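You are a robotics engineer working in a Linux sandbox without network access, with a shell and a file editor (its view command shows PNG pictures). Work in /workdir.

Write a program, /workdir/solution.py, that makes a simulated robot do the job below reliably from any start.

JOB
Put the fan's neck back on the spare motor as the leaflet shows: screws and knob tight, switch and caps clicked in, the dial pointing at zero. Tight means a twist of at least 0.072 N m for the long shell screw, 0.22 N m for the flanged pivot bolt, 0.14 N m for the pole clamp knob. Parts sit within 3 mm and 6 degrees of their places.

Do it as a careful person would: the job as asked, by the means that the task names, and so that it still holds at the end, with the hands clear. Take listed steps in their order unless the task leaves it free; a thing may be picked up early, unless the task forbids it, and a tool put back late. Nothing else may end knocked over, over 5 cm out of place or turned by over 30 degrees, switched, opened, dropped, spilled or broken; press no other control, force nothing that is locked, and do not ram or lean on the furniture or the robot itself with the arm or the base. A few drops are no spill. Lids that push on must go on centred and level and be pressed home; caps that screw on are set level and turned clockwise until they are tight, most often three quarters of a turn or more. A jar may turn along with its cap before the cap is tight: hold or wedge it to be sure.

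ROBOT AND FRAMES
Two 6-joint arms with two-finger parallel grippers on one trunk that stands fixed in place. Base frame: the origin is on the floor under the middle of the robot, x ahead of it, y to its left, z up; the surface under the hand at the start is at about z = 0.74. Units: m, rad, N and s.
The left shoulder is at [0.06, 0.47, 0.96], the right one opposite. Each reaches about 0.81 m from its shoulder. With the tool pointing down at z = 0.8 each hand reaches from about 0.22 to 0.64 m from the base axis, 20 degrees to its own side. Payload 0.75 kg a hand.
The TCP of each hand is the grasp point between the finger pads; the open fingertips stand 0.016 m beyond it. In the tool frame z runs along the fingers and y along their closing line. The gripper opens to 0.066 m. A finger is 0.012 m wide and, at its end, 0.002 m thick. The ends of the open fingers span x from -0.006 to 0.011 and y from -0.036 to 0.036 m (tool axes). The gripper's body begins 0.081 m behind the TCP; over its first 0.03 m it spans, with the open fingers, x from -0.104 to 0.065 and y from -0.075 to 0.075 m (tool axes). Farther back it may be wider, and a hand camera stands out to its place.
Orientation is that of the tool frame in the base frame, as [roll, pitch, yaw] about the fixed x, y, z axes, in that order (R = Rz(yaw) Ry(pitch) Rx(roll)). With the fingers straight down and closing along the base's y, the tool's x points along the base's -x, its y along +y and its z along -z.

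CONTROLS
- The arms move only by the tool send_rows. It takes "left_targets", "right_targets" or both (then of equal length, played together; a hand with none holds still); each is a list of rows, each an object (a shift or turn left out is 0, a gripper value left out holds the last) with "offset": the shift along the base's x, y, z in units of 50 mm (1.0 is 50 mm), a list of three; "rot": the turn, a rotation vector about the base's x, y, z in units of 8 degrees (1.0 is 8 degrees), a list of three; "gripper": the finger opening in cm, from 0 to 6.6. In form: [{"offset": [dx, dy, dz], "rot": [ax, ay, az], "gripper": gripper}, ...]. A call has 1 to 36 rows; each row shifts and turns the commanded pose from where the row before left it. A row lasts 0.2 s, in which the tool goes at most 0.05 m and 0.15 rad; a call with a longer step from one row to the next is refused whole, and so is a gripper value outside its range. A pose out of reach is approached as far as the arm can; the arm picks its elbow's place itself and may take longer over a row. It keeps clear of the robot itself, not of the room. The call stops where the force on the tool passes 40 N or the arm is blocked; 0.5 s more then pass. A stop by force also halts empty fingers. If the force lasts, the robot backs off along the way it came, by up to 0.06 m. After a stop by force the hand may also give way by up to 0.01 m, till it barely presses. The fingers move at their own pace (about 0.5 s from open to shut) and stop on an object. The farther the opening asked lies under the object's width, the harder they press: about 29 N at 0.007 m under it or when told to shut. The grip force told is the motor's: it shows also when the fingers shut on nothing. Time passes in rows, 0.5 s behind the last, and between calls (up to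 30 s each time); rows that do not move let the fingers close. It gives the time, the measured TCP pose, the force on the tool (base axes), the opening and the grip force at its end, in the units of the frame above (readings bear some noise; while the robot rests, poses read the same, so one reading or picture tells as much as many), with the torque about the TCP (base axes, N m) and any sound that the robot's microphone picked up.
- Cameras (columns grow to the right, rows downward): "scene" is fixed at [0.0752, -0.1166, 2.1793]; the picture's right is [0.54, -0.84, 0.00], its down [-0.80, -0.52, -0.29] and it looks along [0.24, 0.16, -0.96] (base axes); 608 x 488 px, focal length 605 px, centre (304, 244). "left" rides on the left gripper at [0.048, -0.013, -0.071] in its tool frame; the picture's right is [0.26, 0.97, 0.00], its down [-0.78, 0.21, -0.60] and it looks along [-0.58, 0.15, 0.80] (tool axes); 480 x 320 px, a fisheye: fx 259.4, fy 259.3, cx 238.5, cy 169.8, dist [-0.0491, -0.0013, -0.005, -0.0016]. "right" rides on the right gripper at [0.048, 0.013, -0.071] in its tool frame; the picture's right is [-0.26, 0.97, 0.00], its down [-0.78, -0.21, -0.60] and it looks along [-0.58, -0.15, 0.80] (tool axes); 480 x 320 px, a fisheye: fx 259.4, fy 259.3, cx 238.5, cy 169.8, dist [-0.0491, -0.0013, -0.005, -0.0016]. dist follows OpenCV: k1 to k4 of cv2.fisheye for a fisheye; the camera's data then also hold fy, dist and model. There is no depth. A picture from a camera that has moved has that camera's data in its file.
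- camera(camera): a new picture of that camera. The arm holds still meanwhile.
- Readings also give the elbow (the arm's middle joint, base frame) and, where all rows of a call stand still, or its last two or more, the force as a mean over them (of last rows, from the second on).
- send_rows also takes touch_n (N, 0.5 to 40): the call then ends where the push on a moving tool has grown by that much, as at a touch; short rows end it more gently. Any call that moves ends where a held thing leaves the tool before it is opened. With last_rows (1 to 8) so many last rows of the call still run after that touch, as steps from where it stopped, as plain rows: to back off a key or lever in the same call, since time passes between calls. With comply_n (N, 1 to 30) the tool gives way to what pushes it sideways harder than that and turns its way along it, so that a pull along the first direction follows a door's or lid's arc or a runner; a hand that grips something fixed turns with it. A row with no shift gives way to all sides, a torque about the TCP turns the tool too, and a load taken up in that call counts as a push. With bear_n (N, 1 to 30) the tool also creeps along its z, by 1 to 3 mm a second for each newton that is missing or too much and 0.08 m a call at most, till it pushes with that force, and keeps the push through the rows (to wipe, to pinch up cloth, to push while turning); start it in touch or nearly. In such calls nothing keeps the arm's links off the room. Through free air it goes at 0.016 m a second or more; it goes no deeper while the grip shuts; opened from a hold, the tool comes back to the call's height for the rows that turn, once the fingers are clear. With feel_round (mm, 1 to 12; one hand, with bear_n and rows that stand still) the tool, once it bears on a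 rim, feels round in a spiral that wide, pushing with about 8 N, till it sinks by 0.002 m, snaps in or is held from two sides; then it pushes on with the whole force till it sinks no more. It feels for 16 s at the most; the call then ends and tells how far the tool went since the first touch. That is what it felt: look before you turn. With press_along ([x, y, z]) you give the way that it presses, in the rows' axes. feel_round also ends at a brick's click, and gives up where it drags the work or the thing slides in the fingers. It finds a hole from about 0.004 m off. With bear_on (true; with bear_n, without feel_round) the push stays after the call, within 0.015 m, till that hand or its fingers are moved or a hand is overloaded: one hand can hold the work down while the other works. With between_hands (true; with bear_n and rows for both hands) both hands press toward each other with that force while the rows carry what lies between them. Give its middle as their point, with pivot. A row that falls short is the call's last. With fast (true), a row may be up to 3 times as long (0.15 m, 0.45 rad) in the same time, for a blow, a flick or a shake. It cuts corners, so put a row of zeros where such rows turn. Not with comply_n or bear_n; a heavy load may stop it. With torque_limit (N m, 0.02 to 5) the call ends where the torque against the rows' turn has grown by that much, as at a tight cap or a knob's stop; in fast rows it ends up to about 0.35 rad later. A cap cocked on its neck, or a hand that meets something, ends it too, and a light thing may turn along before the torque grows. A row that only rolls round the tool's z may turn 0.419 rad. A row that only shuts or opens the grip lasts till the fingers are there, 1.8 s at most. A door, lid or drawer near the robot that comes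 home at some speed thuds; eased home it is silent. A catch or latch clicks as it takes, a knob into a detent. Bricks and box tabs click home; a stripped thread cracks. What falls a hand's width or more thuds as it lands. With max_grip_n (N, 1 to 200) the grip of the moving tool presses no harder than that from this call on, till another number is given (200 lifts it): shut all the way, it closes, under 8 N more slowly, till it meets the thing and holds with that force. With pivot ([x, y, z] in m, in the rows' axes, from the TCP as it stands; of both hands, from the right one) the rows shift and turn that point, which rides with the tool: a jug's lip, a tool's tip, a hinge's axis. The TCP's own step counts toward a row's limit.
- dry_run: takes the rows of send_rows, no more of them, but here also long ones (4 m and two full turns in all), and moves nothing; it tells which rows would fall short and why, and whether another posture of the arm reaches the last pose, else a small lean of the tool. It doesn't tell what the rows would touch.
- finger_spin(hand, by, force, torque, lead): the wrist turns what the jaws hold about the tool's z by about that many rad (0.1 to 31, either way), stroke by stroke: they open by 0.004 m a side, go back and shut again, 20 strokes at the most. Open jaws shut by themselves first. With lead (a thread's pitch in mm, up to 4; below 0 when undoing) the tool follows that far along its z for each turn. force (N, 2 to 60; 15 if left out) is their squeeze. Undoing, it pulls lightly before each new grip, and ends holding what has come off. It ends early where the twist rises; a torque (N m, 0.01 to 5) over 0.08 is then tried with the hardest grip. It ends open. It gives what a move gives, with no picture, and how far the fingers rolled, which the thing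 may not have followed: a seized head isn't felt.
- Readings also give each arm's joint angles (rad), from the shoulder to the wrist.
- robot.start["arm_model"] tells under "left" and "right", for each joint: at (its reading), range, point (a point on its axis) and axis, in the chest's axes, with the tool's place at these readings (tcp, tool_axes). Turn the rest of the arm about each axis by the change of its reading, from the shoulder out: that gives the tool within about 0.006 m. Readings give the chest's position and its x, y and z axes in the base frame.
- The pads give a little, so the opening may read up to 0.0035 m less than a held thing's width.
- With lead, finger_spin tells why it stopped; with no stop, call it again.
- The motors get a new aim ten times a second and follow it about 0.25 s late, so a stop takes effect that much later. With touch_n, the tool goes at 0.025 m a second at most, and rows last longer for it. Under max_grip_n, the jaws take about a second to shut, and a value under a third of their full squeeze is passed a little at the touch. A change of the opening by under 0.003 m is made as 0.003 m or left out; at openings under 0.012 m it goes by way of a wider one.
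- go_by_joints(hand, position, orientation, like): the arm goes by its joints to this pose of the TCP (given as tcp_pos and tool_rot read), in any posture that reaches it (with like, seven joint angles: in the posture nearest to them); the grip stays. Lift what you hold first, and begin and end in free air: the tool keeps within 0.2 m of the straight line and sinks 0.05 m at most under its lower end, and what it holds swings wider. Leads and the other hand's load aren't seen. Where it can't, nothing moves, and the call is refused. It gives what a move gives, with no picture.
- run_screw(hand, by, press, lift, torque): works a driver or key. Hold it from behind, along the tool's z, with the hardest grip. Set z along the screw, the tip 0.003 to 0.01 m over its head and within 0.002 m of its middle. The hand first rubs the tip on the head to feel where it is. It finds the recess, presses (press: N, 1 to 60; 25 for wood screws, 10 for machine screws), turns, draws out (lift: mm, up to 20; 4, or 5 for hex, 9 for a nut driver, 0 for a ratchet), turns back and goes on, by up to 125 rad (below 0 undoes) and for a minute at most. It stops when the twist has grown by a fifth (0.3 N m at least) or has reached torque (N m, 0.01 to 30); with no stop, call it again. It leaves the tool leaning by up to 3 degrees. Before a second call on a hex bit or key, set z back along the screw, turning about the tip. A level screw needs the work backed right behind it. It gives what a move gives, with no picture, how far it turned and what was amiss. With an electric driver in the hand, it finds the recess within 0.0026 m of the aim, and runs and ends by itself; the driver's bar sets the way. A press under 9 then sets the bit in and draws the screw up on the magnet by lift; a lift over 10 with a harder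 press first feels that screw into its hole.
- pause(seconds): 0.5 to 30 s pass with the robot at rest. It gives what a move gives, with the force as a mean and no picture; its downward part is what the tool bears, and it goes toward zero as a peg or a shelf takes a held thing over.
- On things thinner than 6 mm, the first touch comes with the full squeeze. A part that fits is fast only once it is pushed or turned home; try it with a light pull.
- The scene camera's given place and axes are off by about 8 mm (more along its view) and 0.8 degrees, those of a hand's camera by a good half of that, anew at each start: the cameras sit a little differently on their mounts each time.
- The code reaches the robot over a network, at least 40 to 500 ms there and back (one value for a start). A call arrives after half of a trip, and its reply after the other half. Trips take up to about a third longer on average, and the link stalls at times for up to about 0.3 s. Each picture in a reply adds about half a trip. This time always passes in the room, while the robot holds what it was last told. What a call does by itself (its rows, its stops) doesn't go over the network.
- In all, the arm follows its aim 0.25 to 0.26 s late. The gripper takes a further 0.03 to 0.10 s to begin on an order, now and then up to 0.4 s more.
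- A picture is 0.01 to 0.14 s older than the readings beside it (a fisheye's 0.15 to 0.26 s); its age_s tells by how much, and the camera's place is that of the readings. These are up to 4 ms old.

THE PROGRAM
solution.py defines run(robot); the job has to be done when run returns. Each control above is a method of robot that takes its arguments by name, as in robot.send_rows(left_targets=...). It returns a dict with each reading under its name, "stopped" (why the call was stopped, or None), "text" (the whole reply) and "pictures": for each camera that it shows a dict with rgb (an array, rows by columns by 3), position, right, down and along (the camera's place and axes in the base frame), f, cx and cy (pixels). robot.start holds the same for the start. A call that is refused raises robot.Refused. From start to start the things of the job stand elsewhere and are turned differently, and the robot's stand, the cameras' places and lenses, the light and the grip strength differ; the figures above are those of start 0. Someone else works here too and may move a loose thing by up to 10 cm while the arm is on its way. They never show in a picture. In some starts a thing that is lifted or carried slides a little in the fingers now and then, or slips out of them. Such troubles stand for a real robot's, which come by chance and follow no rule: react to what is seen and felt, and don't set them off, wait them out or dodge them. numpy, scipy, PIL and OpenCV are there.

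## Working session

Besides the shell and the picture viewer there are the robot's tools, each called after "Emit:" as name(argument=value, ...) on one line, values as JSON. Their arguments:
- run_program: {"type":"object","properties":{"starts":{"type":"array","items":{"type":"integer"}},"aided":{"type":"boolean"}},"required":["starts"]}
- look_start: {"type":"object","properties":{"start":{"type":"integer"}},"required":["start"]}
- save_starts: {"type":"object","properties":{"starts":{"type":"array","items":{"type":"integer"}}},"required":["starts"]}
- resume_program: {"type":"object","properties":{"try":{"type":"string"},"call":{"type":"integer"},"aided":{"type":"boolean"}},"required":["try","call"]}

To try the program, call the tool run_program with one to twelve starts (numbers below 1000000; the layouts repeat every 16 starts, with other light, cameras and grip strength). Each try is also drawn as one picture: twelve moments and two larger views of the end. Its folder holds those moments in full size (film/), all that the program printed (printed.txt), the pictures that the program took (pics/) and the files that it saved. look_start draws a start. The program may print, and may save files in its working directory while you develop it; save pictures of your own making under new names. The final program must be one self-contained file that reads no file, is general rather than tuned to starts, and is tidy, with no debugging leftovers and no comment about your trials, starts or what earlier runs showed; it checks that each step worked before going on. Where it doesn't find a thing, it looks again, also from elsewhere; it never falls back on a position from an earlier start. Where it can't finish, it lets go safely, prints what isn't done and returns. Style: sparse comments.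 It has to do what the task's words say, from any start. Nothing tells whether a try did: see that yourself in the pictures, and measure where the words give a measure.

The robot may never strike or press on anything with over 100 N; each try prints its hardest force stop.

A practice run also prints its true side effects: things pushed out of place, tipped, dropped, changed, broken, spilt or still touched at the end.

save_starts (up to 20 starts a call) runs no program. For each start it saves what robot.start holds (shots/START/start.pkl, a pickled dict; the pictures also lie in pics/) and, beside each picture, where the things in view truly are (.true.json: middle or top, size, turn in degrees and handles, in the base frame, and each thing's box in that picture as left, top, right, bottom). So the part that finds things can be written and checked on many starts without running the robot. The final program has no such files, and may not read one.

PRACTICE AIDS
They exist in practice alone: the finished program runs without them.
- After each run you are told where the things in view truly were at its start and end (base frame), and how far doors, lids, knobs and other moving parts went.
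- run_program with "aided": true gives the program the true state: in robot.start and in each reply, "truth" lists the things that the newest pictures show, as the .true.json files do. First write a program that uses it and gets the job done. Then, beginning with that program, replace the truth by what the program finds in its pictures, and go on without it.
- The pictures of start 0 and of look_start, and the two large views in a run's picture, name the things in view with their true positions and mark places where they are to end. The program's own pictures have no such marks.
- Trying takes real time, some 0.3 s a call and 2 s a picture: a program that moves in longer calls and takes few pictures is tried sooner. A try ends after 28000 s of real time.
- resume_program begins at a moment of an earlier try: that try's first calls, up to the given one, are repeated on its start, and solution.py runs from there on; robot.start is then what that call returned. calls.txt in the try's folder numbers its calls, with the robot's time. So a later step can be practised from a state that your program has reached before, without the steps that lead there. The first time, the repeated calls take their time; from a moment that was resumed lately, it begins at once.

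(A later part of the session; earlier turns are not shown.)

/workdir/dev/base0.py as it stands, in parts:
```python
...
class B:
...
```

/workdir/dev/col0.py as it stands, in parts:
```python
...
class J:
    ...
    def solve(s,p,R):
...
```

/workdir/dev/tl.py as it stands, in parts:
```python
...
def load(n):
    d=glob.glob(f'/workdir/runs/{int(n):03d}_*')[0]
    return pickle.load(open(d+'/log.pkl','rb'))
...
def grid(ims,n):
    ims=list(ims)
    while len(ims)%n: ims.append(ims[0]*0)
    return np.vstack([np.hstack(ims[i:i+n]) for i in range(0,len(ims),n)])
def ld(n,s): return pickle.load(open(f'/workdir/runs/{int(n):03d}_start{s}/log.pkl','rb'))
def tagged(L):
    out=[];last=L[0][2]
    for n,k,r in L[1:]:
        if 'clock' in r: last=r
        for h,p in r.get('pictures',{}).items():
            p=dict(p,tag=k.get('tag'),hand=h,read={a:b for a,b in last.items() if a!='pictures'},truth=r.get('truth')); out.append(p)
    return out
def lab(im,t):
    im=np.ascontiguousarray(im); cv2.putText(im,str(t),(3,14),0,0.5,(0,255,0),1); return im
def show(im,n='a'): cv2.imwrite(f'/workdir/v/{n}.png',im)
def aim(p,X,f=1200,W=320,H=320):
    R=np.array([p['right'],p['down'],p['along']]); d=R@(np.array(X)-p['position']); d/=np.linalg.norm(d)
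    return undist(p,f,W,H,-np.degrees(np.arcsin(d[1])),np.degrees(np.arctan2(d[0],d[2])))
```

View /workdir/v/a.png

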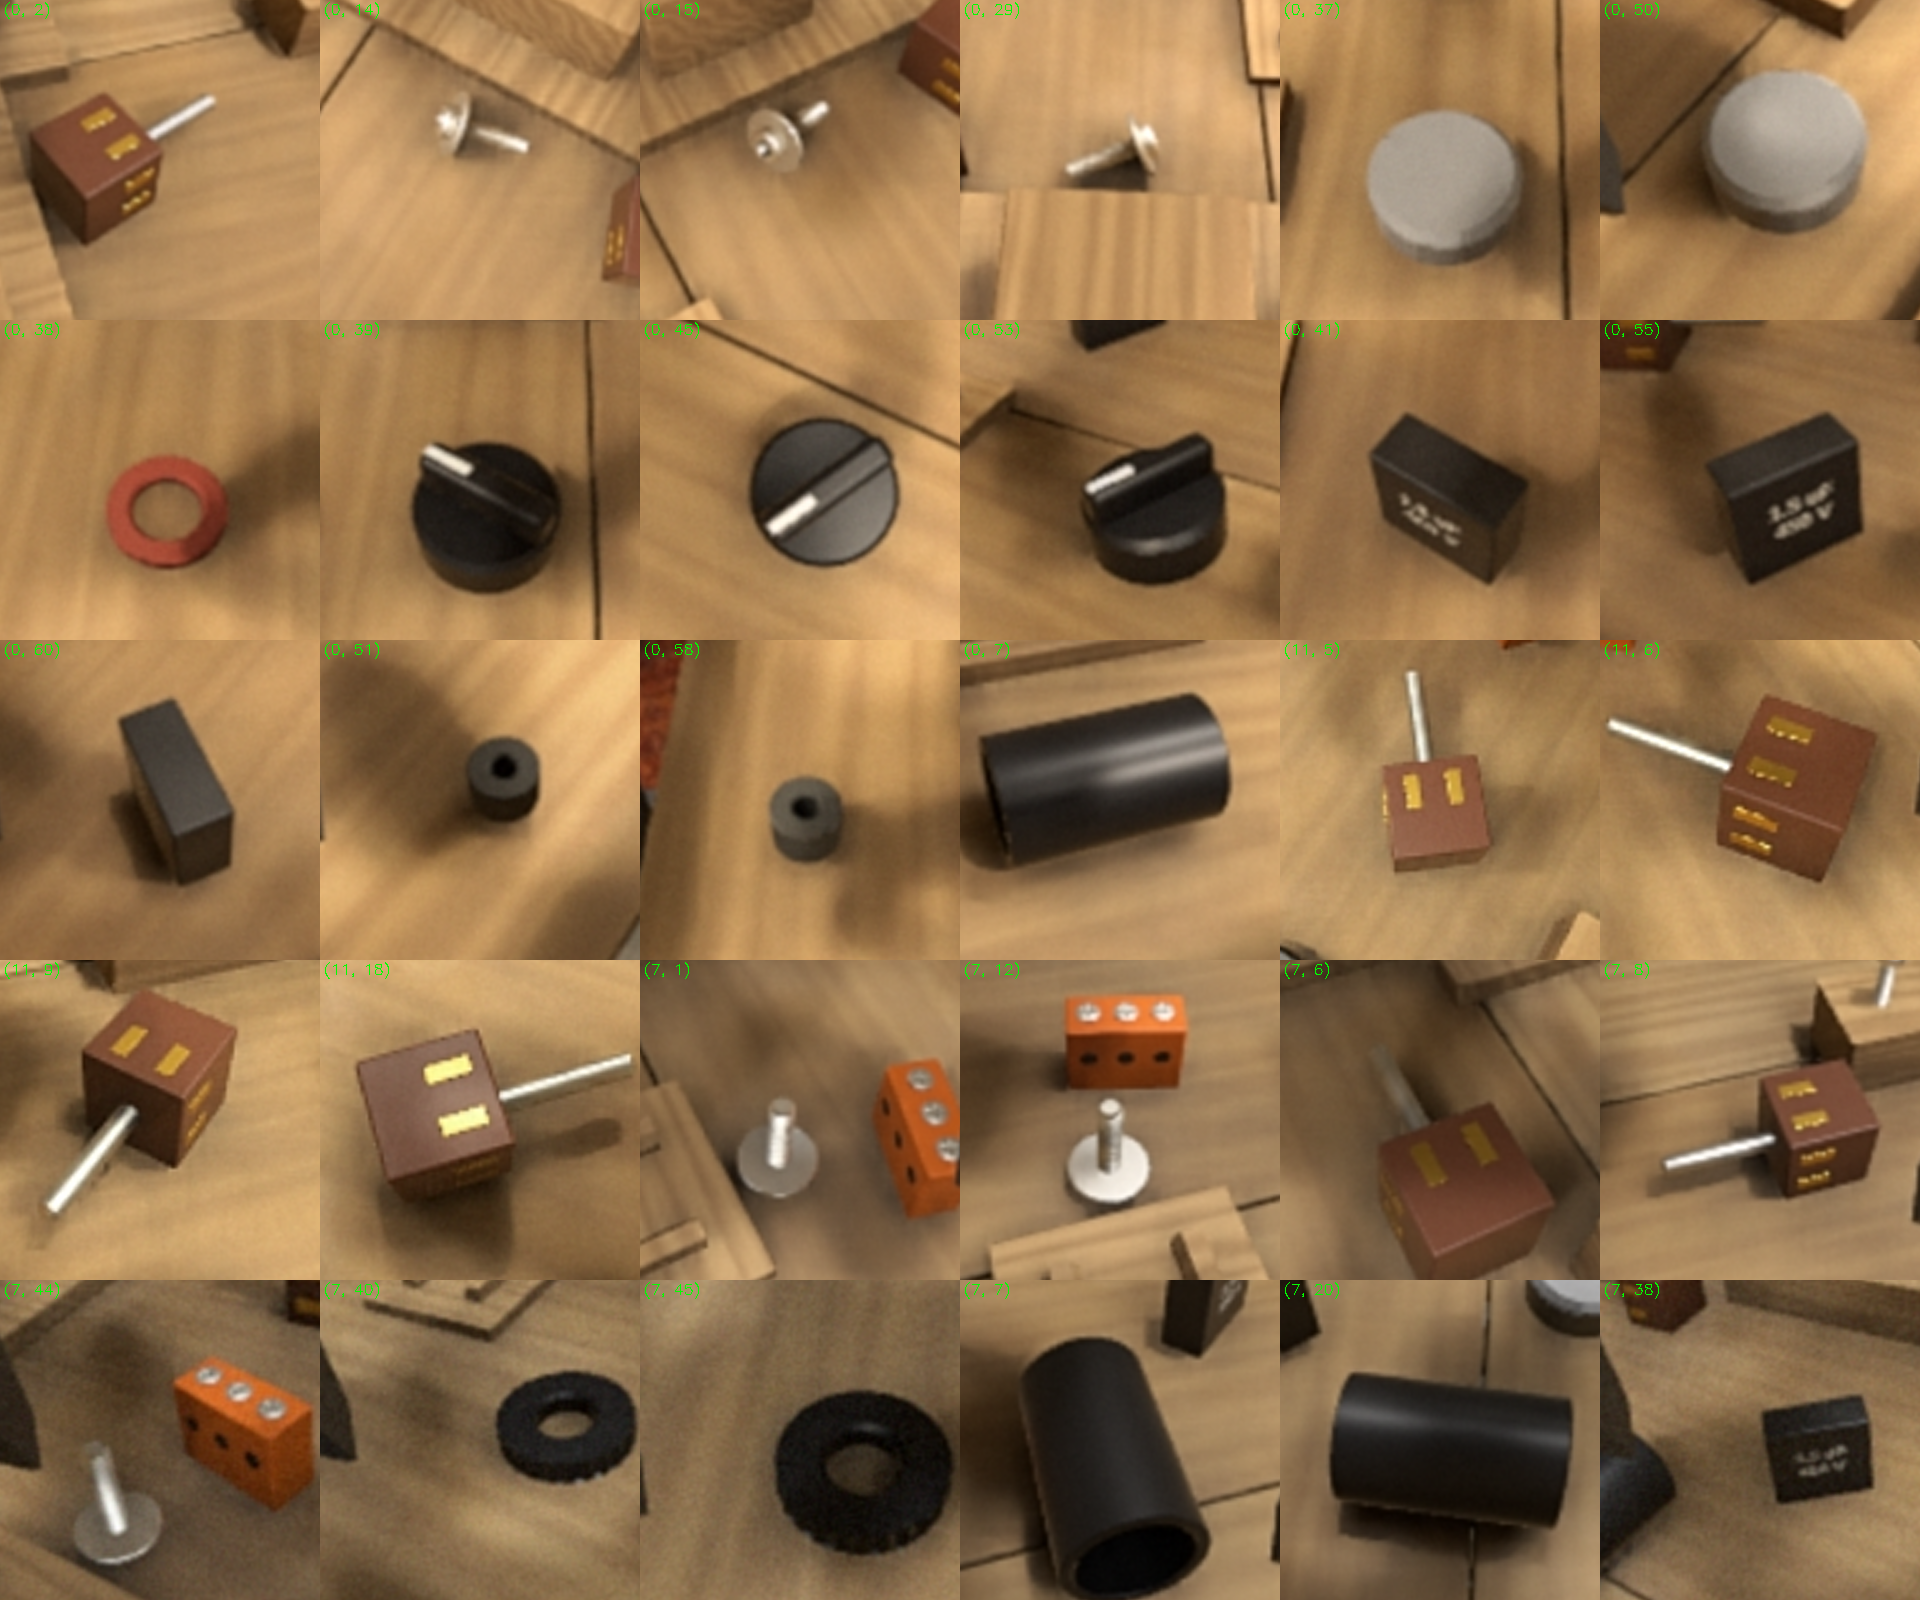

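View /workdir/v/b.png

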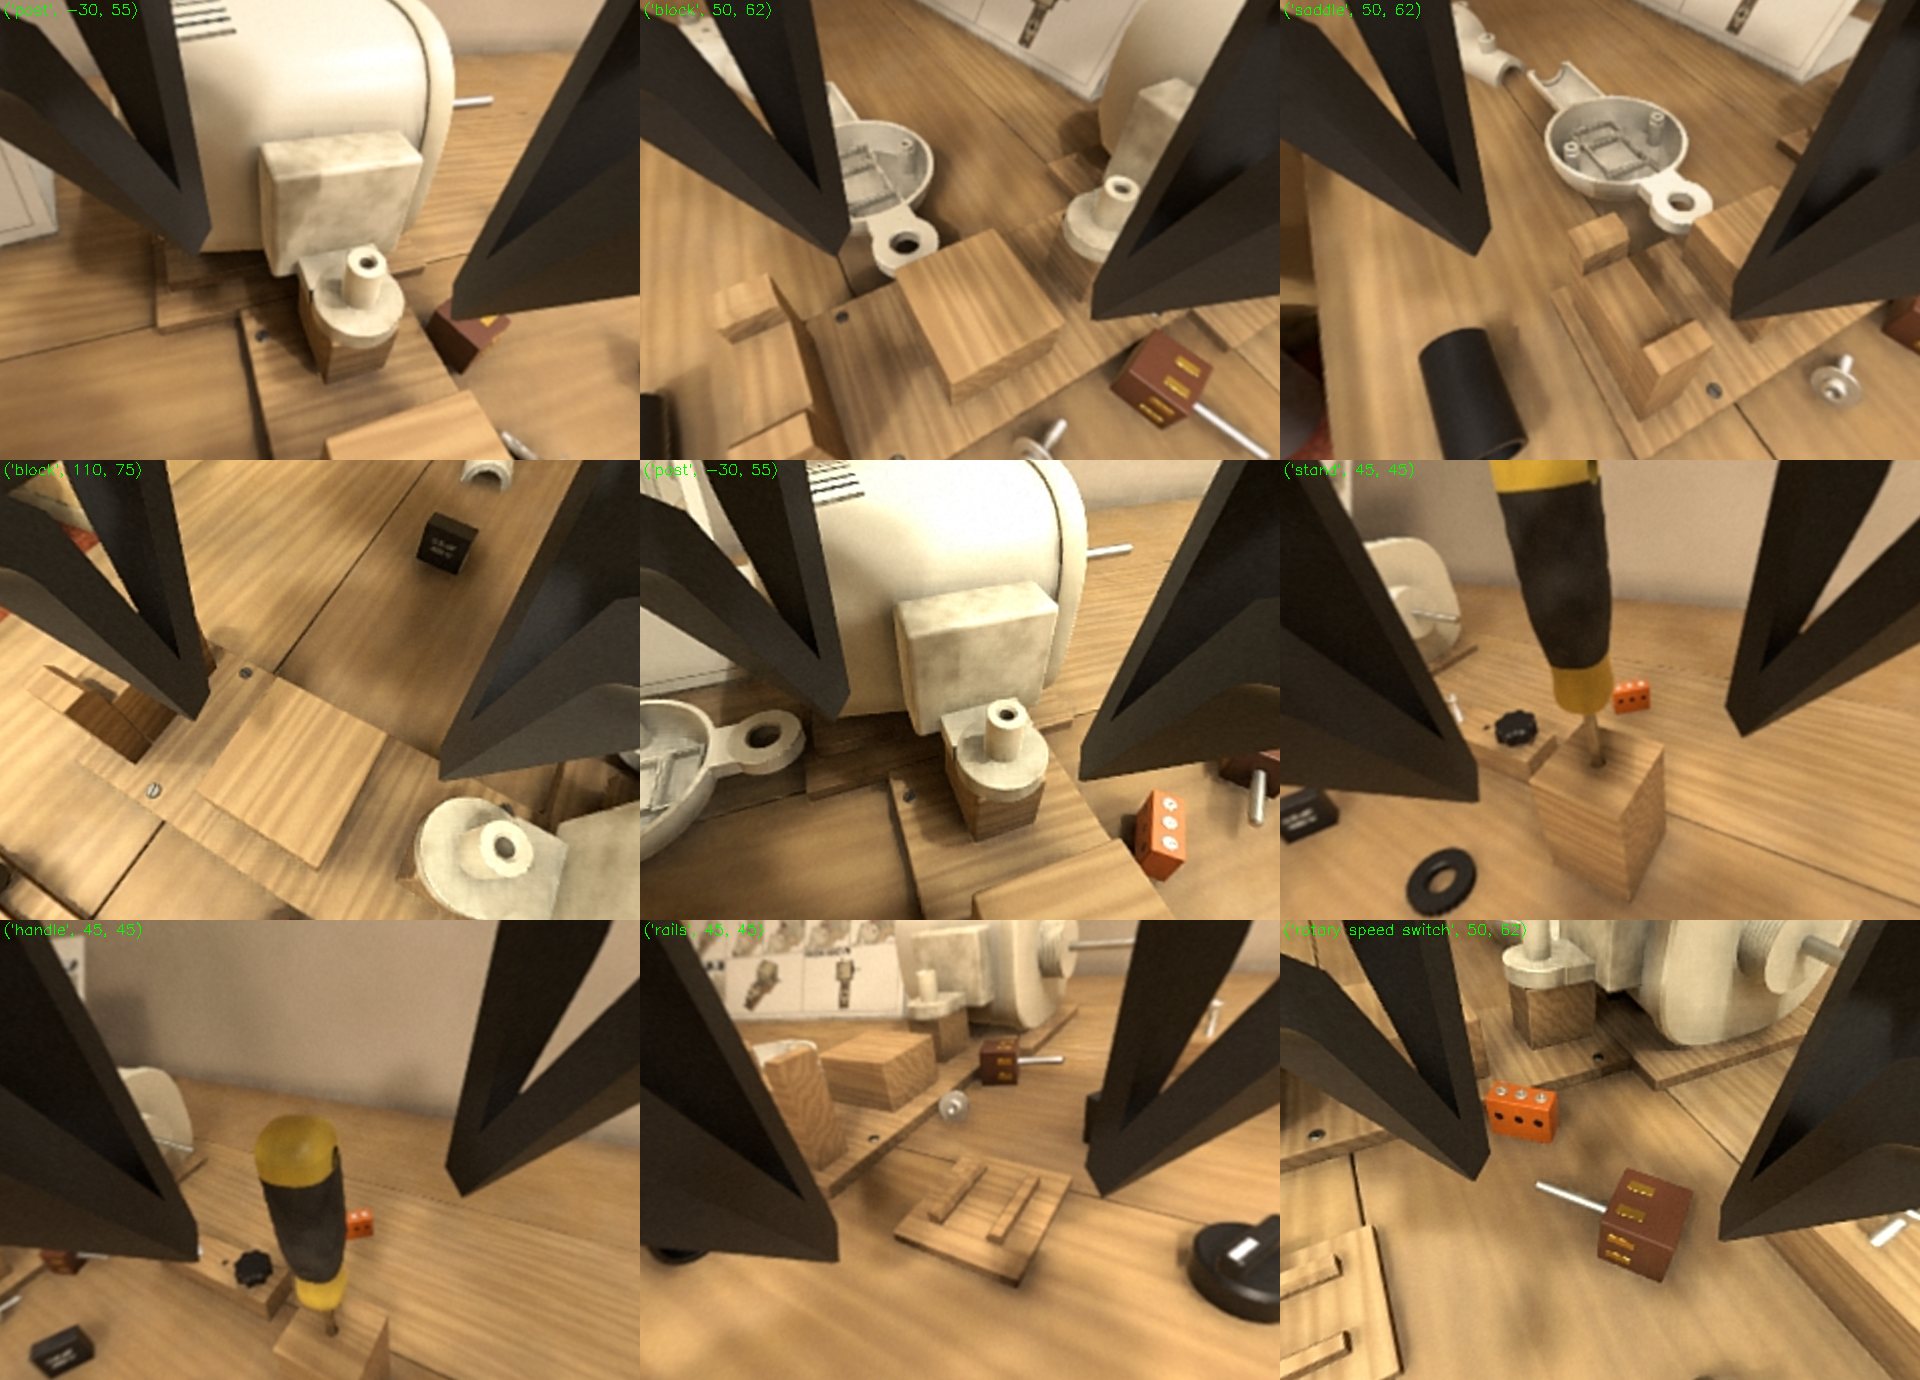

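```bash
cd /workdir; mkdir -p src; cat > src/a_geom.py <<'EOF'
import itertools

import cv2
import numpy as np
from scipy.spatial import ConvexHull

MM = 0.001
DEG = np.pi / 180
TABLE = 0.74
EX, EY, EZ = np.eye(3)


# ---------------------------------------------------------------- poses

def norm(v):
    return float(np.linalg.norm(v))


def unit(v):
    v = np.asarray(v, float)
    return v / (np.linalg.norm(v, axis=-1, keepdims=True) + 1e-12)


def rot(w):
    return cv2.Rodrigues(np.asarray(w, float))[0]


def rotvec(R):
    w = np.array([R[2, 1] - R[1, 2], R[0, 2] - R[2, 0], R[1, 0] - R[0, 1]]) / 2
    s, c = norm(w), (np.trace(R) - 1) / 2
    if s < 1e-4:
        return w if c > 0 else cv2.Rodrigues(np.ascontiguousarray(R))[0].ravel()
    return w * np.arctan2(s, c) / s


def pose(p=(0, 0, 0), R=None):
    T = np.eye(4)
    T[:3, 3] = p
    if R is not None:
        T[:3, :3] = R
    return T


def shift(x=0.0, y=0.0, z=0.0):
    """A translation given in millimetres."""
    return pose(np.array([x, y, z]) * MM)


def turn(axis, degrees):
    return pose(R=rot(np.asarray(axis) * degrees * DEG))


def inv(T):
    return pose(-T[:3, :3].T @ T[:3, 3], T[:3, :3].T)


def apply(T, points):
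    return np.asarray(points) @ T[:3, :3].T + T[:3, 3]


def exp(x):
    return pose(x[:3], rot(x[3:6]))


def log(T):
    return np.r_[T[:3, 3], rotvec(T[:3, :3])]


def about(point, w):
    R = rot(w)
    return pose(point - R @ point, R)


def skew(v):
    return np.array([[0, -v[2], v[1]], [v[2], 0, -v[0]], [-v[1], v[0], 0]])


def adjoint(T):
    R = T[:3, :3]
    A = np.zeros((6, 6))
    A[:3, :3] = A[3:, 3:] = R
    A[:3, 3:] = skew(T[:3, 3]) @ R
    return A


def spread(mm, degrees):
    """Covariance of a pose from standard deviations along and about its axes."""
    return np.diag(np.r_[np.ones(3) * mm * MM, np.ones(3) * degrees * DEG] ** 2)


def heading(v):
    return np.arctan2(v[1], v[0]) / DEG


def angle(a, b):
    return np.arccos(np.clip(unit(a) @ unit(b), -1, 1)) / DEG


def wrap(degrees, period=360):
    return (degrees + period / 2) % period - period / 2


# ---------------------------------------------------------------- solids (sizes in millimetres)

GRAZE = 0.15 * MM


def line(a, b, step=1.0):
    """Samples of an edge: rows of point and tangent."""
    a, b = np.array(a, float), np.array(b, float)
    n = max(1, round(norm(b - a) / step))
    s = (np.arange(n)[:, None] + 0.5) / n
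    return np.hstack([(a + s * (b - a)) * MM, np.tile(unit(b - a), (n, 1))])


def outline(corners, step=1.0):
    return np.vstack([line(a, b, step) for a, b in zip(corners, np.roll(corners, -1, 0))])


def circle(r, z, x=0.0, y=0.0):
    n = max(16, round(2 * np.pi * r))
    a = (np.arange(n) + 0.5) * 2 * np.pi / n
    c, s, o = np.cos(a), np.sin(a), np.zeros(n)
    return np.stack([(x + r * c) * MM, (y + r * s) * MM, o + z * MM, -s, c, o], 1)


def moved(T, edges):
    return np.hstack([apply(T, edges[:, :3]), edges[:, 3:] @ T[:3, :3].T])


def span(planes, origin, rays):
    """Where rays from one origin enter and leave a convex set of planes."""
    rate = rays @ planes[:, :3].T
    rate[np.abs(rate) < 1e-9] = 1e-9
    t = -(planes[:, :3] @ origin + planes[:, 3]) / rate
    return np.maximum(np.where(rate < 0, t, 0).max(1), 0), np.where(rate > 0, t, 9).min(1)


class Hull:
    def __init__(self, corners, drawn=True):
        self.corners = np.array(corners, float) * MM
        hull = ConvexHull(self.corners)
        self.planes = np.unique(hull.equations.round(7), axis=0)
        edges = [np.zeros((0, 6))]
        for i, j in itertools.product(range(len(hull.simplices)), range(3)):
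            k = hull.neighbors[i, j]
            if drawn and k > i and hull.equations[i, :3] @ hull.equations[k, :3] < 0.95:
                edges.append(line(*self.corners[np.delete(hull.simplices[i], j)] / MM))
        self.creases = np.vstack(edges)

    def edges(self, eye):
        return self.creases

    def hit(self, origin, rays):
        near, far = span(self.planes + [0, 0, 0, GRAZE], origin, rays)
        return np.where(near < far, near, np.inf)

    def distance(self, points):
        return (points @ self.planes[:, :3].T + self.planes[:, 3]).max(-1)


def box(x, y, z, drawn=True):
    """Each side is a (from, to) pair, or a width about zero."""
    sides = [s if isinstance(s, tuple) else (-s / 2, s / 2) for s in (x, y, z)]
    return Hull(list(itertools.product(*sides)), drawn)


class Lathe:
    """A closed (radius, height) profile turned about z; half keeps only the side with that sign of x."""

    CELL = 0.1

    def __init__(self, profile, place=None, half=0, drawn=True):
        P = np.array(profile, float)
        self.place = np.eye(4) if place is None else place
        self.back, self.half, self.drawn = inv(self.place), half, drawn
        r, low, high = P[:, 0].max(), P[:, 1].min(), P[:, 1].max()
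        self.bound = box((-r * (half <= 0), r * (half >= 0)), 2 * r, (low, high), False)
        self.corners = apply(self.place, self.bound.corners)
        self.low = low - 1
        solid = np.zeros((int((high - low + 2) / self.CELL), int((r + 1) / self.CELL)), np.uint8)
        cv2.fillPoly(solid, [np.round((P - [0, self.low]) / self.CELL).astype(np.int32)], 1)
        outer, inner = (cv2.distanceTransform(m, cv2.DIST_L2, 5) for m in (1 - solid, solid))
        self.field = (outer - inner + solid) * self.CELL * MM
        creases, walls = [np.zeros((0, 6))], []
        for a, b, c in zip(np.roll(P, 1, 0), P, np.roll(P, -1, 0)):
            if b[0] > 0 and angle(b - a, c - b) > 32:
                creases.append(circle(*b))
            if abs(c[1] - b[1]) > 0.01 and b[0] + c[0] > 0:
                walls.append(line([b[0], 0, b[1]], [c[0], 0, c[1]]))
        if half:
            creases += [outline([(0, s * p[0], p[1]) for p in P]) for s in (1, -1)]
        self.creases, self.walls = np.vstack(creases), np.vstack(walls)

    def edges(self, eye):
        if not self.drawn:
            return np.zeros((0, 6))
        e = apply(self.back, eye)
        r, z, dr, dz = self.walls[:, [0, 2, 3, 5]].T
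        cos = (r + dr / dz * (e[2] - z)) / (np.hypot(e[0], e[1]) + 1e-9)
        ok = np.abs(cos) < 0.98
        found = [self.creases]
        for side in (1, -1):
            a = np.arctan2(e[1], e[0]) + side * np.arccos(cos[ok])
            c, s = np.cos(a), np.sin(a)
            points = np.stack([r[ok] * c, r[ok] * s, z[ok]], 1)
            normals = np.stack([dz[ok] * c, dz[ok] * s, -dr[ok]], 1)
            found.append(np.hstack([points, unit(np.cross(normals, points - e))]))
        found = np.vstack(found)
        return moved(self.place, found[found[:, 0] * self.half >= 0])

    def inner_distance(self, x, y, z):
        rows, cols = self.field.shape
        u, v = np.sqrt(x * x + y * y) / (self.CELL * MM), (z / MM - self.low) / self.CELL
        i, j = np.clip(v, 0, rows - 1), np.minimum(u, cols - 1)
        beyond = np.sqrt((u - j) ** 2 + (v - i) ** 2) * (self.CELL * MM)
        return self.field[(i + 0.5).astype(np.int32), (j + 0.5).astype(np.int32)] + beyond

    def hit(self, origin, rays):
        origin, rays = apply(self.back, origin), rays @ self.place[:3, :3]
        near, far = span(self.bound.planes + [0, 0, 0, GRAZE], origin, rays)
        depth = np.full(len(rays), np.inf)
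        ids = np.flatnonzero(near < far)
        t = near[ids]
        while len(ids):
            d = self.inner_distance(*(origin + rays[ids] * t[:, None]).T)
            inside = d < -GRAZE
            depth[ids[inside]] = t[inside]
            t = t + np.maximum(0.8 * d, 0) + 0.6 * MM
            on = ~inside & (t < far[ids])
            ids, t = ids[on], t[on]
        return depth

    def distance(self, points):
        p = apply(self.back, points)
        d = self.inner_distance(p[..., 0], p[..., 1], p[..., 2])
        return np.maximum(d, -self.half * p[..., 0]) if self.half else d


def tube(outer, z0, z1, inner=0.0, place=None, drawn=True):
    return Lathe([(inner, z0), (outer, z0), (outer, z1), (inner, z1)], place, drawn=drawn)


class Shape:
    """Solids, and marks: further edges drawn on them."""

    def __init__(self, solids, marks=()):
        self.solids, self.marks = solids, list(marks)
        corners = np.vstack([s.corners for s in solids])
        self.low, self.high = corners.min(0), corners.max(0)
        self.middle = (self.low + self.high) / 2
        self.radius = norm(self.high - self.low) / 2

    def hit(self, origin, rays):
        return np.min([s.hit(origin, rays) for s in self.solids], 0)

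    def distance(self, points):
        return np.min([s.distance(points) for s in self.solids], 0)

    def edges(self, eye):
        return np.vstack([s.edges(eye) for s in self.solids] + self.marks)
EOF
cat > dev/vis0.py <<'EOF'
exec(open('/workdir/src/a_geom.py').read())
from tl import *
class Pic:
    def __init__(s,d):
        s.d=d; s.rgb=np.ascontiguousarray(d['rgb']); s.f=np.array([d['f'],d.get('fy',d['f'])]); s.c=np.array([d['cx'],d['cy']]); s.k=d.get('dist')
        U,_,V=np.linalg.svd(np.array([d['right'],d['down'],d['along']]).T); s.told=pose(d['position'],U@V); s.T=s.told.copy()
        im=cv2.GaussianBlur(s.rgb.astype('f4'),(0,0),0.6); s.im=im
        s.gx=cv2.Scharr(im,-1,1,0)/32; s.gy=cv2.Scharr(im,-1,0,1)/32; s.mask=np.ones(im.shape[:2],bool)
    def project(s,X):
        if s.k is None: return X[...,:2]/X[...,2:]*s.f+s.c
        r=np.hypot(X[...,0],X[...,1])+1e-12; t=np.arctan2(r,X[...,2]); u=np.minimum(t,1.35)**2; k=s.k
        return X[...,:2]*(t*(1+u*(k[0]+u*(k[1]+u*(k[2]+u*k[3]))))/r)[...,None]*s.f+s.c
    def rays(s,uv):
        m=(np.asarray(uv,float)-s.c)/s.f
        if s.k is None: return unit(np.concatenate([m,np.ones_like(m[...,:1])],-1))
        r=np.linalg.norm(m,axis=-1,keepdims=True)+1e-12; t=r.copy(); k=s.k
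        for _ in range(12): u=np.minimum(t,1.35)**2; t=r/(1+u*(k[0]+u*(k[1]+u*(k[2]+u*k[3]))))
        return np.concatenate([m/r*np.sin(t),np.cos(t)],-1)
    def inside(s,uv,m=3):
        H,W=s.mask.shape; ok=(uv[:,0]>m)&(uv[:,0]<W-1-m)&(uv[:,1]>m)&(uv[:,1]<H-1-m)
        ok[ok]=s.mask[uv[ok,1].round().astype(int),uv[ok,0].round().astype(int)]; return ok
    def visible(s,shape,C,others=(),px=2.0):
        eye=inv(C)[:3,3]; E=shape.edges(eye); X=apply(C,E[:,:3]); dist=np.linalg.norm(X,axis=1)
        uv=s.project(X); tn=s.project(X+E[:,3:]@C[:3,:3].T*1e-5)-uv; ln=np.linalg.norm(tn,axis=1)*100
        keep=np.diff(np.floor(np.cumsum(np.r_[0,np.minimum(ln/px,1)])))>0
        ids=np.flatnonzero(keep&s.inside(uv))
        if len(ids): ids=ids[shape.hit(eye,unit(E[ids,:3]-eye))>dist[ids]-0.0001]
        for o,Co in others:
            if len(ids): B=inv(Co); ids=ids[o.hit(B[:3,3],unit(X[ids])@Co[:3,:3])>dist[ids]-0.0005]
        return E[ids],uv[ids],unit(tn[ids])[:,::-1]*[1,-1],ids
    def profiles(s,uv,n,R,step=0.5):
        o=np.arange(-R,R+1e-6,step); P=(uv[:,None]+o[:,None]*n[:,None]).astype('f4')
        gx=cv2.remap(s.gx,P,None,cv2.INTER_CUBIC); gy=cv2.remap(s.gy,P,None,cv2.INTER_CUBIC)
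        gn=np.linalg.norm(gx*n[:,None,:1]+gy*n[:,None,1:],axis=-1); gt=np.linalg.norm(gx*n[:,None,1:]-gy*n[:,None,:1],axis=-1)
        return o,gn,gt
    def match(s,uv,n,R):
        o,g,gt=s.profiles(uv,n,R+1)
        pk=(g[:,1:-1]>g[:,:-2])&(g[:,1:-1]>=g[:,2:])&(g[:,1:-1]>2*gt[:,1:-1])&(g[:,1:-1]>4)
        sc=pk*np.sqrt(g[:,1:-1])*np.exp(-0.5*(o[1:-1]/R*1.3)**2); j=sc.argmax(1)+1; i=np.arange(len(uv))
        a,b,c=g[i,j-1],g[i,j],g[i,j+1]; d=o[j]+0.25*(a-c)/np.minimum(a-2*b+c,-1e-6)
        w=(sc.max(1)>0)*b/(b+12)
        return np.where(w>0,d,0),w
def ortho(p,c,z,half=(0.1,0.1),res=0.0004,T=None):
    T=p.T if T is None else T
    x=c[0]+half[0]-np.arange(0,2*half[0],res); y=c[1]+half[1]-np.arange(0,2*half[1],res)
    X=np.stack(np.broadcast_arrays(x[:,None],y[None],z),-1)
    return cv2.remap(p.rgb[:,:,::-1].copy(),p.project(apply(inv(T),X)).astype('f4'),None,cv2.INTER_CUBIC)
def overlay(p,items,k=2,crop=None,size=None):
    uvs=[]
    for i,(sh,C) in enumerate(items):
        uvs.append(p.visible(sh,C,[it for j,it in enumerate(items) if j!=i],px=1.5 if k>3 else 2.5)[1])
    uv=np.vstack(uvs) if uvs else np.zeros((0,2))
    H,W=p.rgb.shape[:2]; c=np.array([(W-1)/2,(H-1)/2]) if crop is None else np.array(crop); size=size or (int(W*k),int(H*k))
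    sg=-1 if p.k is not None else 1
    M=np.array([[sg*k,0,size[0]/2-sg*k*c[0]],[0,sg*k,size[1]/2-sg*k*c[1]]],float)
    im=cv2.warpAffine(p.rgb[:,:,::-1].copy(),M,size,flags=cv2.INTER_CUBIC)
    for q in uv@M[:,:2].T+M[:,2]: cv2.circle(im,tuple(np.round(q*8).astype(int)),7,(255,255,0),-1,cv2.LINE_AA,3)
    return im
def truthpose(t,sh,tiltaxis=None):
    R=turn(EZ,t['yaw'])@turn(EY,t['tilt'])
    return pose(t['centre'])@R@pose(-sh.middle)
def fingermask(P):
    m=np.percentile(np.array([p.rgb[...,0].astype('f4')-p.rgb[...,2] for p in P]),60,axis=0)
    k=(m>0.5*np.median(m[40:120,150:330])).astype('u1')
    return cv2.erode(k,np.ones((9,9),'u1'))>0
EOF
cd dev; cat > a3.py <<'EOF'
from vis0 import *
S={'toothed tilt ring':Shape([tube(18.2,0,8,8)]),'red fibre washer':Shape([tube(13.5,0,4,8)]),'grey pivot cap':Shape([tube(17.5,0,14)]),'black capacitor':Shape([box(32,14,(0,30))]),'orange terminal block':Shape([box(32,14,(0,24))]),
'black pole sleeve':Shape([tube(16,-26.5,26.5,13,turn(EX,90))]),'rotary speed switch':Shape([box(28,28,(0,26)),tube(3,26,62)]),'pointer dial':Shape([tube(17,0,14),box(33,7,(14,23))]),
'lower neck shell':Shape([tube(48,0,30,45,shift(0,10,0)),tube(18,22,34,8,shift(0,80,0)),box(38,(-98,-38),(11,30))]),'upper neck shell':Shape([tube(48,0,3,0,shift(0,30,0)),tube(4,0,36,0,shift(0,30,0)),box(38,(-78,-18),(0,3))])}
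L=ld(5,0); P=[Pic(p) for p in tagged(L)]; T={t['name']:t for t in L[0][2]['truth']}
import time; t0=time.time()
show(grid([lab(overlay(P[i],[(S[n],inv(P[i].T)@truthpose(T[n],S[n])) for n in S]),i) for i in (9,19,39,54)],2)); print(time.time()-t0)
EOF
python3 a3.py
```

```text
0.21257805824279785
```

View /workdir/v/a.png

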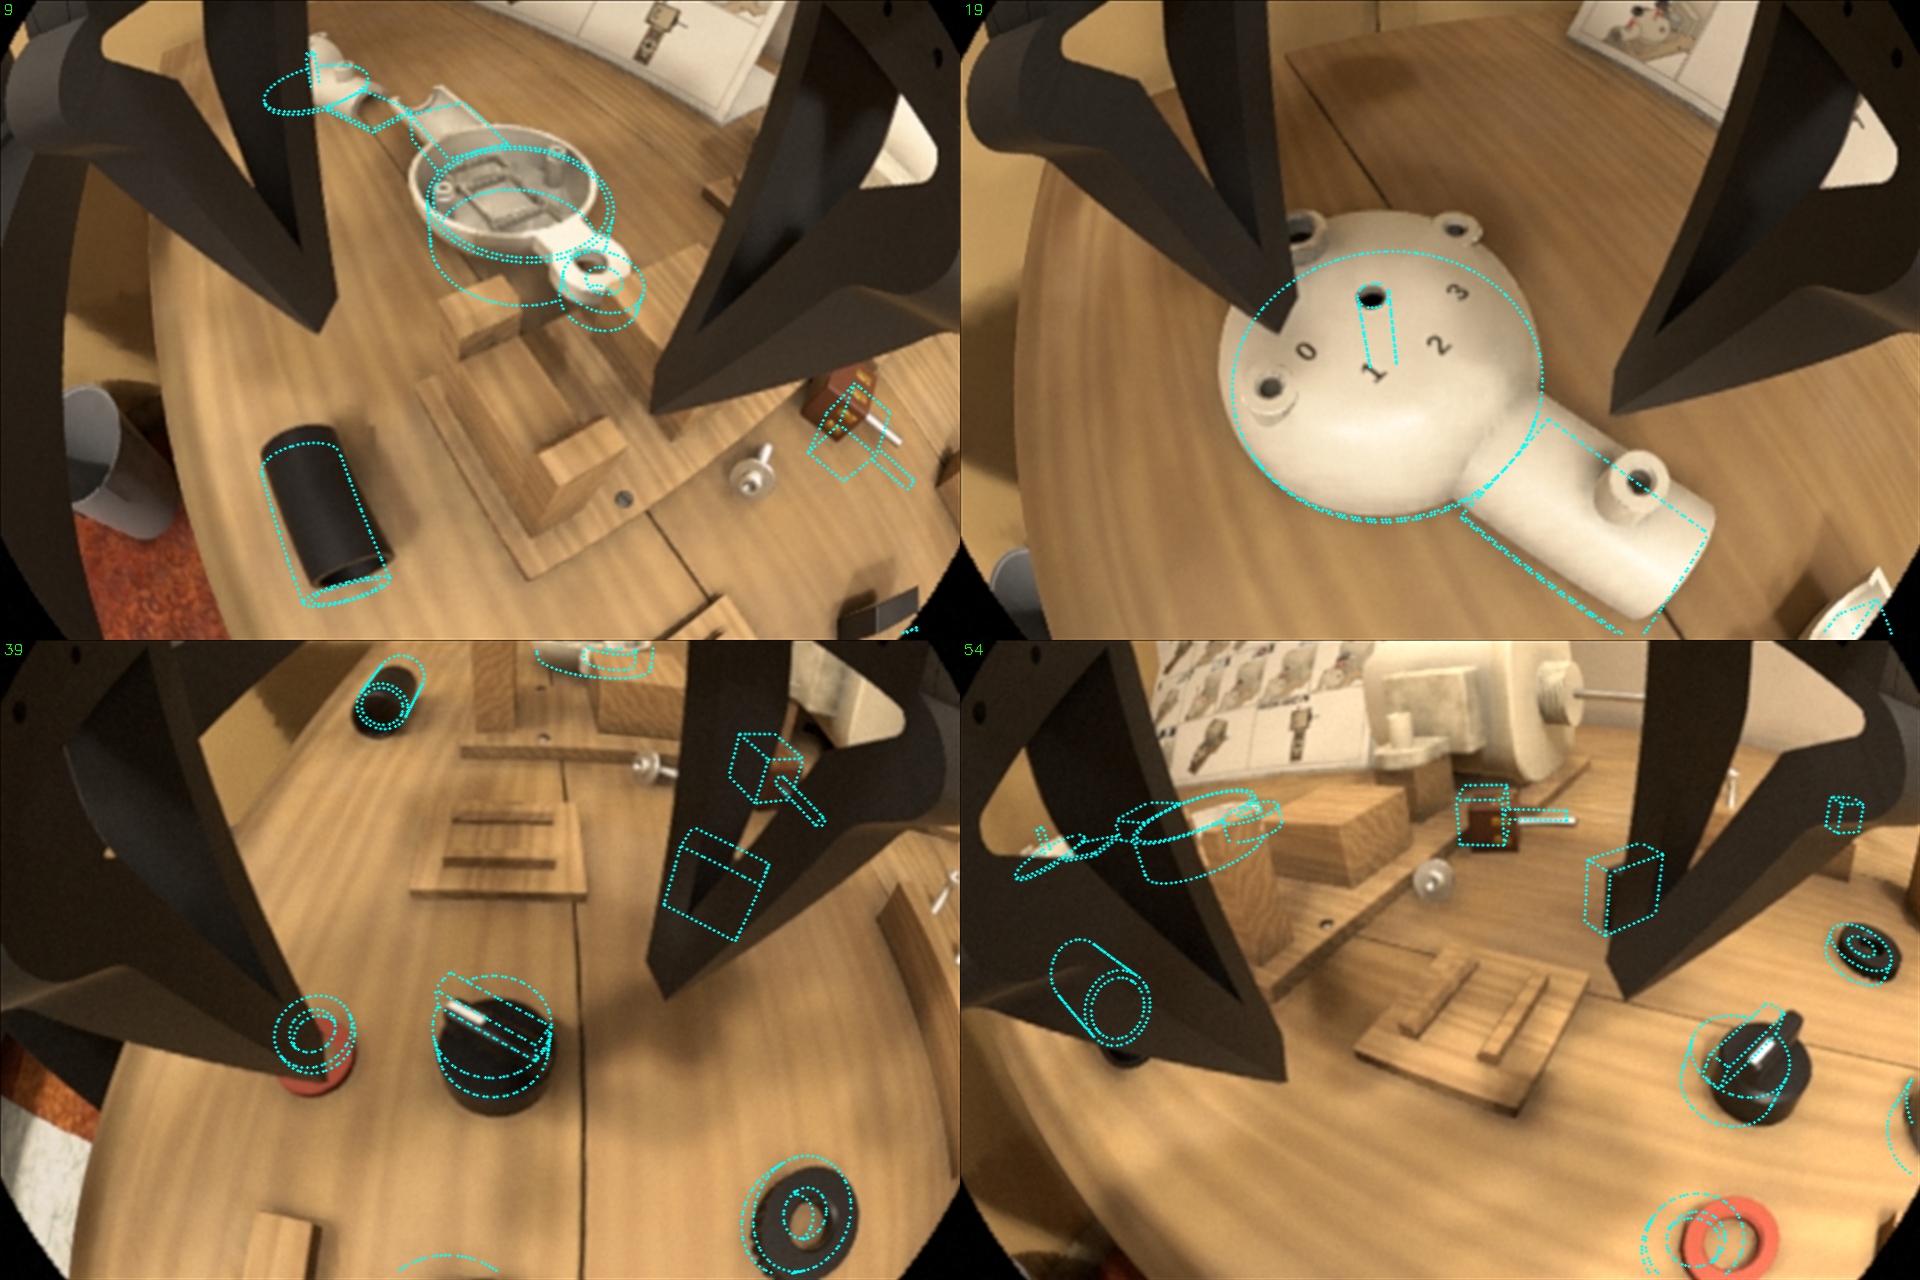

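```bash
cd /workdir/dev; cat > sfm.py <<'EOF'
from vis0 import *
from scipy.optimize import least_squares
import scipy.sparse as sp, time
def masks(P):
    for h in ('left','right'):
        Q=[p for p in P if p.d['hand']==h]
        if Q:
            m=fingermask(Q)
            for p in Q: p.mask=m
RES=0.0007
def plane(p):
    x=np.arange(0.2,0.8,RES); y=np.arange(-0.45,0.85,RES)
    X=np.stack(np.broadcast_arrays(x[:,None],y[None],TABLE),-1).astype('f4')
    Xc=apply(inv(p.T).astype('f4'),X); uv=p.project(Xc).astype('f4')
    g=np.log(cv2.remap(p.rgb.astype('f4').mean(-1),uv,None,cv2.INTER_LINEAR)+8)
    r=p.im; s=(r[...,0]-r[...,2])/(r[...,0]+1); wood=(np.abs(s-np.median(s[p.mask]))<0.13)&(r[...,0]>50)
    m=(cv2.remap(cv2.erode((p.mask&wood).astype('u1'),np.ones((3,3))),uv,None,cv2.INTER_NEAREST)>0)&(np.linalg.norm(Xc,axis=-1)<min(0.33,2.0*(p.T[2,3]-TABLE)))
    m=cv2.morphologyEx(m.astype('u1'),cv2.MORPH_CLOSE,np.ones((9,9)))>0
    mf=m.astype('f4'); B=lambda a,s:cv2.GaussianBlur(a*mf,(0,0),s)/(cv2.GaussianBlur(mf,(0,0),s)+1e-6)
    return (np.clip(B(g,0.9)-B(g,5),-0.07,0.07)*mf).astype('f2'),m
if __name__=='__main__':
    P=[Pic(p) for p in tagged(ld(5,0))]; masks(P)
    I=[]
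    for i in (19,21,22,18):
        g,m=plane(P[i]); I.append(np.clip(g.astype('f4')*2500+128,0,255).astype('u1')[20:520,1000:1650])
    show(grid(I,2))
EOF
python3 sfm.py
```

```text
(no output)
```

View /workdir/v/a.png

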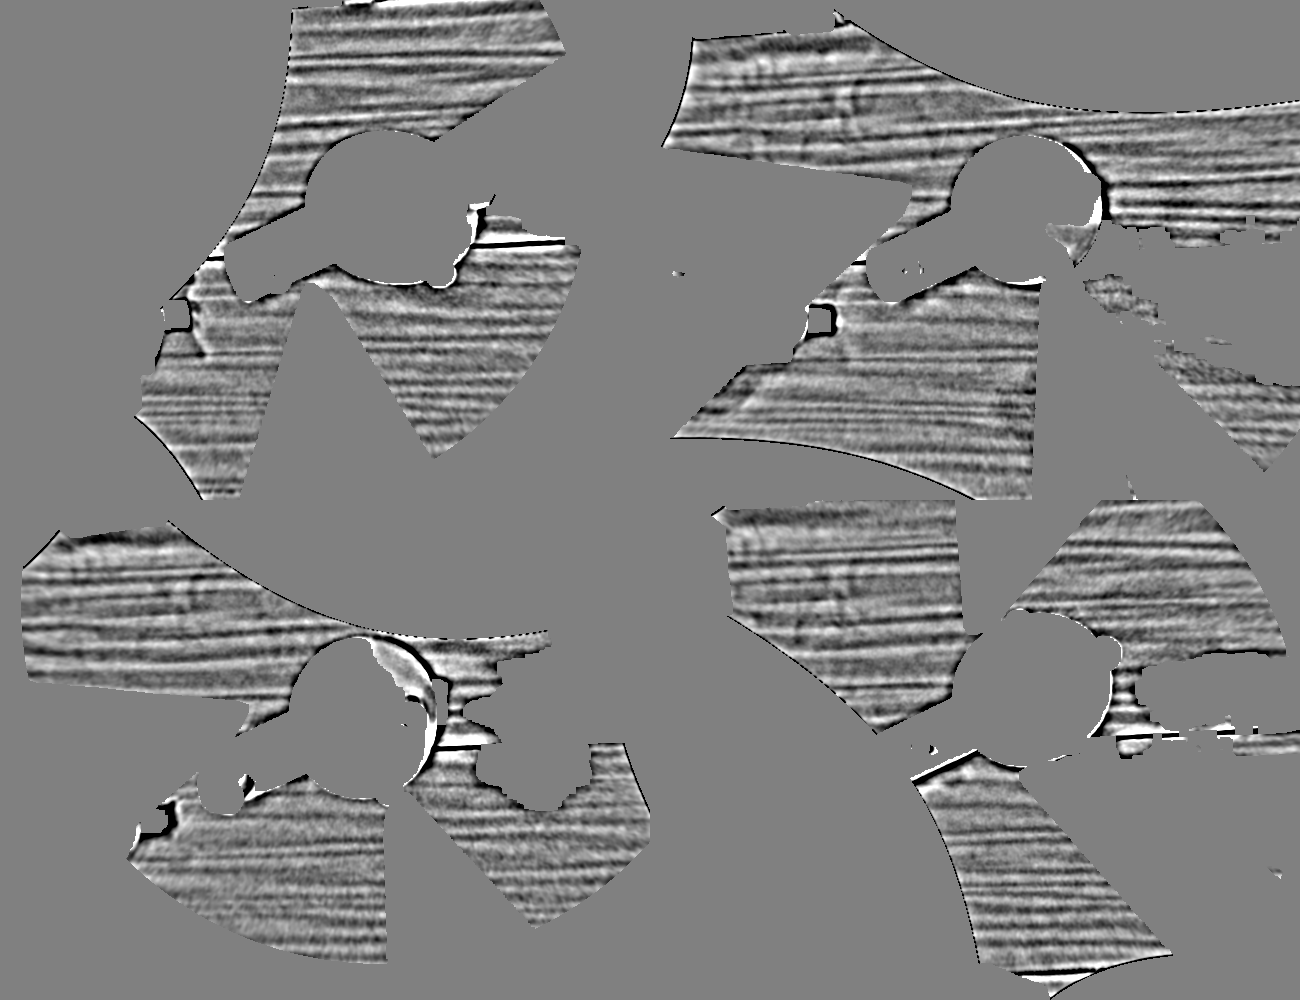

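```bash
cd /workdir/dev; cat >> vis0.py <<'EOF'
def jac(p,X,n):
    # residual derivative for a camera-frame twist applied to points X
    u=p.project(X); G=np.stack([((p.project(X+e*1e-6)-u)*n).sum(1)/1e-6 for e in np.eye(3)],1)
    return np.hstack([G,np.cross(X,G)])
def gather(p,items,T,px=2.0):
    its=[(s,inv(T)@W) for s,W in items]; out=[]
    near=[i for i,(s,C) in enumerate(its) if s.radius>0.08 or p.inside(p.project(apply(C,s.middle[None]+np.array([[0,0,0],[1,0,0],[-1,0,0],[0,1,0],[0,-1,0]])*s.radius*0.6))).any()]
    for i in near:
        s,C=its[i]; c=apply(C,s.middle)
        oth=[its[j] for j in near if j!=i and angle(c,apply(its[j][1],its[j][0].middle))*DEG<s.radius/norm(c)+its[j][0].radius/norm(apply(its[j][1],its[j][0].middle))]
        E,uv,n,ids=p.visible(s,C,oth,px)
        if len(E): out.append((i,E,apply(C,E[:,:3]),uv,n))
    return out
def fitcam(p,items,coarse=0,Rs=(6,4,3,2,1.5),prior=(6,2)):
    T0=p.T.copy(); W0=np.linalg.inv(spread(*prior))
    for it,R in enumerate(Rs):
        G=gather(p,items,p.T)
        if not G: return 0,0,W0
        X=np.vstack([g[2] for g in G]); n=np.vstack([g[4] for g in G])
        if it==0 and coarse:
            best=(-1,0); k=max(1,len(X)//300); st=2.5/p.f[0]
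            for w in itertools.product(np.arange(-coarse*DEG,coarse*DEG,st),np.arange(-coarse*DEG,coarse*DEG,st),np.arange(-coarse*DEG*0.7,coarse*DEG*0.7,st*1.7)):
                u=p.project(X[::k]@rot(w).T).round().astype(int); u=np.clip(u,0,np.array(p.mask.shape[::-1])-1)
                gx,gy=p.gx[u[:,1],u[:,0]],p.gy[u[:,1],u[:,0]]; m=n[::k]
                g=np.maximum(0,np.linalg.norm(gx*m[:,:1]+gy*m[:,1:],axis=1)-2*np.linalg.norm(gx*m[:,1:]-gy*m[:,:1],axis=1))*p.mask[u[:,1],u[:,0]]; sc=(g/(g+15)).mean()
                if sc>best[0]: best=(sc,w)
            p.T=p.T@pose(R=rot(best[1]).T); X=X@rot(best[1]).T
        for _ in range(2):
            uv=p.project(X); d,w=p.match(uv,n,R); m=uv+n*d[:,None]
            for _ in range(3):
                r=((m-p.project(X))*n).sum(1); J=jac(p,X,n); ww=w/(1+(r/(0.3*R))**2)*0.5
                H=J.T@(J*ww[:,None]); dx=np.linalg.solve(H+W0,J.T@(ww*r)-W0@log(inv(p.T)@T0))
                X=apply(exp(dx),X); p.T=p.T@inv(exp(dx))
    return len(r),(w*(np.abs(r)<0.8)).mean(),H+W0
import json
def shot(s,c='scene'):
    d=pickle.load(open(f'/workdir/shots/{s}/start.pkl','rb')); T={}
    for k in ('scene','left','right'):
        for t in json.load(open(f'/workdir/shots/{s}/pics/000_{k}.true.json'))['things']: T[t['name']]=t
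    return Pic(d['pictures'][c]),T
def onplane(p,uv,z):
    d=p.T[:3,:3]@p.rays(uv); return p.T[:3,3]+d*(z-p.T[2,3])/d[2]
def tri(obs):
    rs=[(p.T[:3,3]-getattr(p,'sh',0),p.T[:3,:3]@p.rays(uv)) for p,uv in obs]
    return np.linalg.solve(sum(np.eye(3)-np.outer(d,d) for o,d in rs),sum((np.eye(3)-np.outer(d,d))@o for o,d in rs))
def gridlines(im,c,half,res,o=(0,0)):
    for x in np.arange(-1,1,0.02):
        i=int(round((c[0]+half[0]-x-o[0])/res)); j=int(round((c[1]+half[1]-x-o[1])/res))
        if 0<i<im.shape[0]: im[i,::4]=(255,255,0); cv2.putText(im,str(round(x*1000)),(0,i),0,0.4,(0,255,0))
        if 0<j<im.shape[1]: im[::4,j]=(255,255,0); cv2.putText(im,str(round(x*1000)),(j-10,10),0,0.4,(0,255,0))
    return im
EOF
cat > a4.py <<'EOF'
exec(open('a3.py').read().split('L=ld')[0])
del S['lower neck shell'],S['upper neck shell']
I=[]
for s in (12,1):
    p,T=shot(s); items=[(S[n],truthpose(T[n],S[n])) for n in S if n in T]
    print(fitcam(p,items,2,prior=(8,1))[:2])
    sh=np.array(T['yellow cross screwdriver']['centre'])-[0.519,-0.225,0.848]
    I.append(gridlines(ortho(p,sh+[0.47,0,0],0.74,(0.27,0.3),0.0006),[0.47,0],(0.27,0.3),0.0006))
show(np.hstack(I))
EOF
python3 a4.py
```

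```text
(428, np.float64(0.4643747966082234))
(604, np.float64(0.49432594425434245))
```

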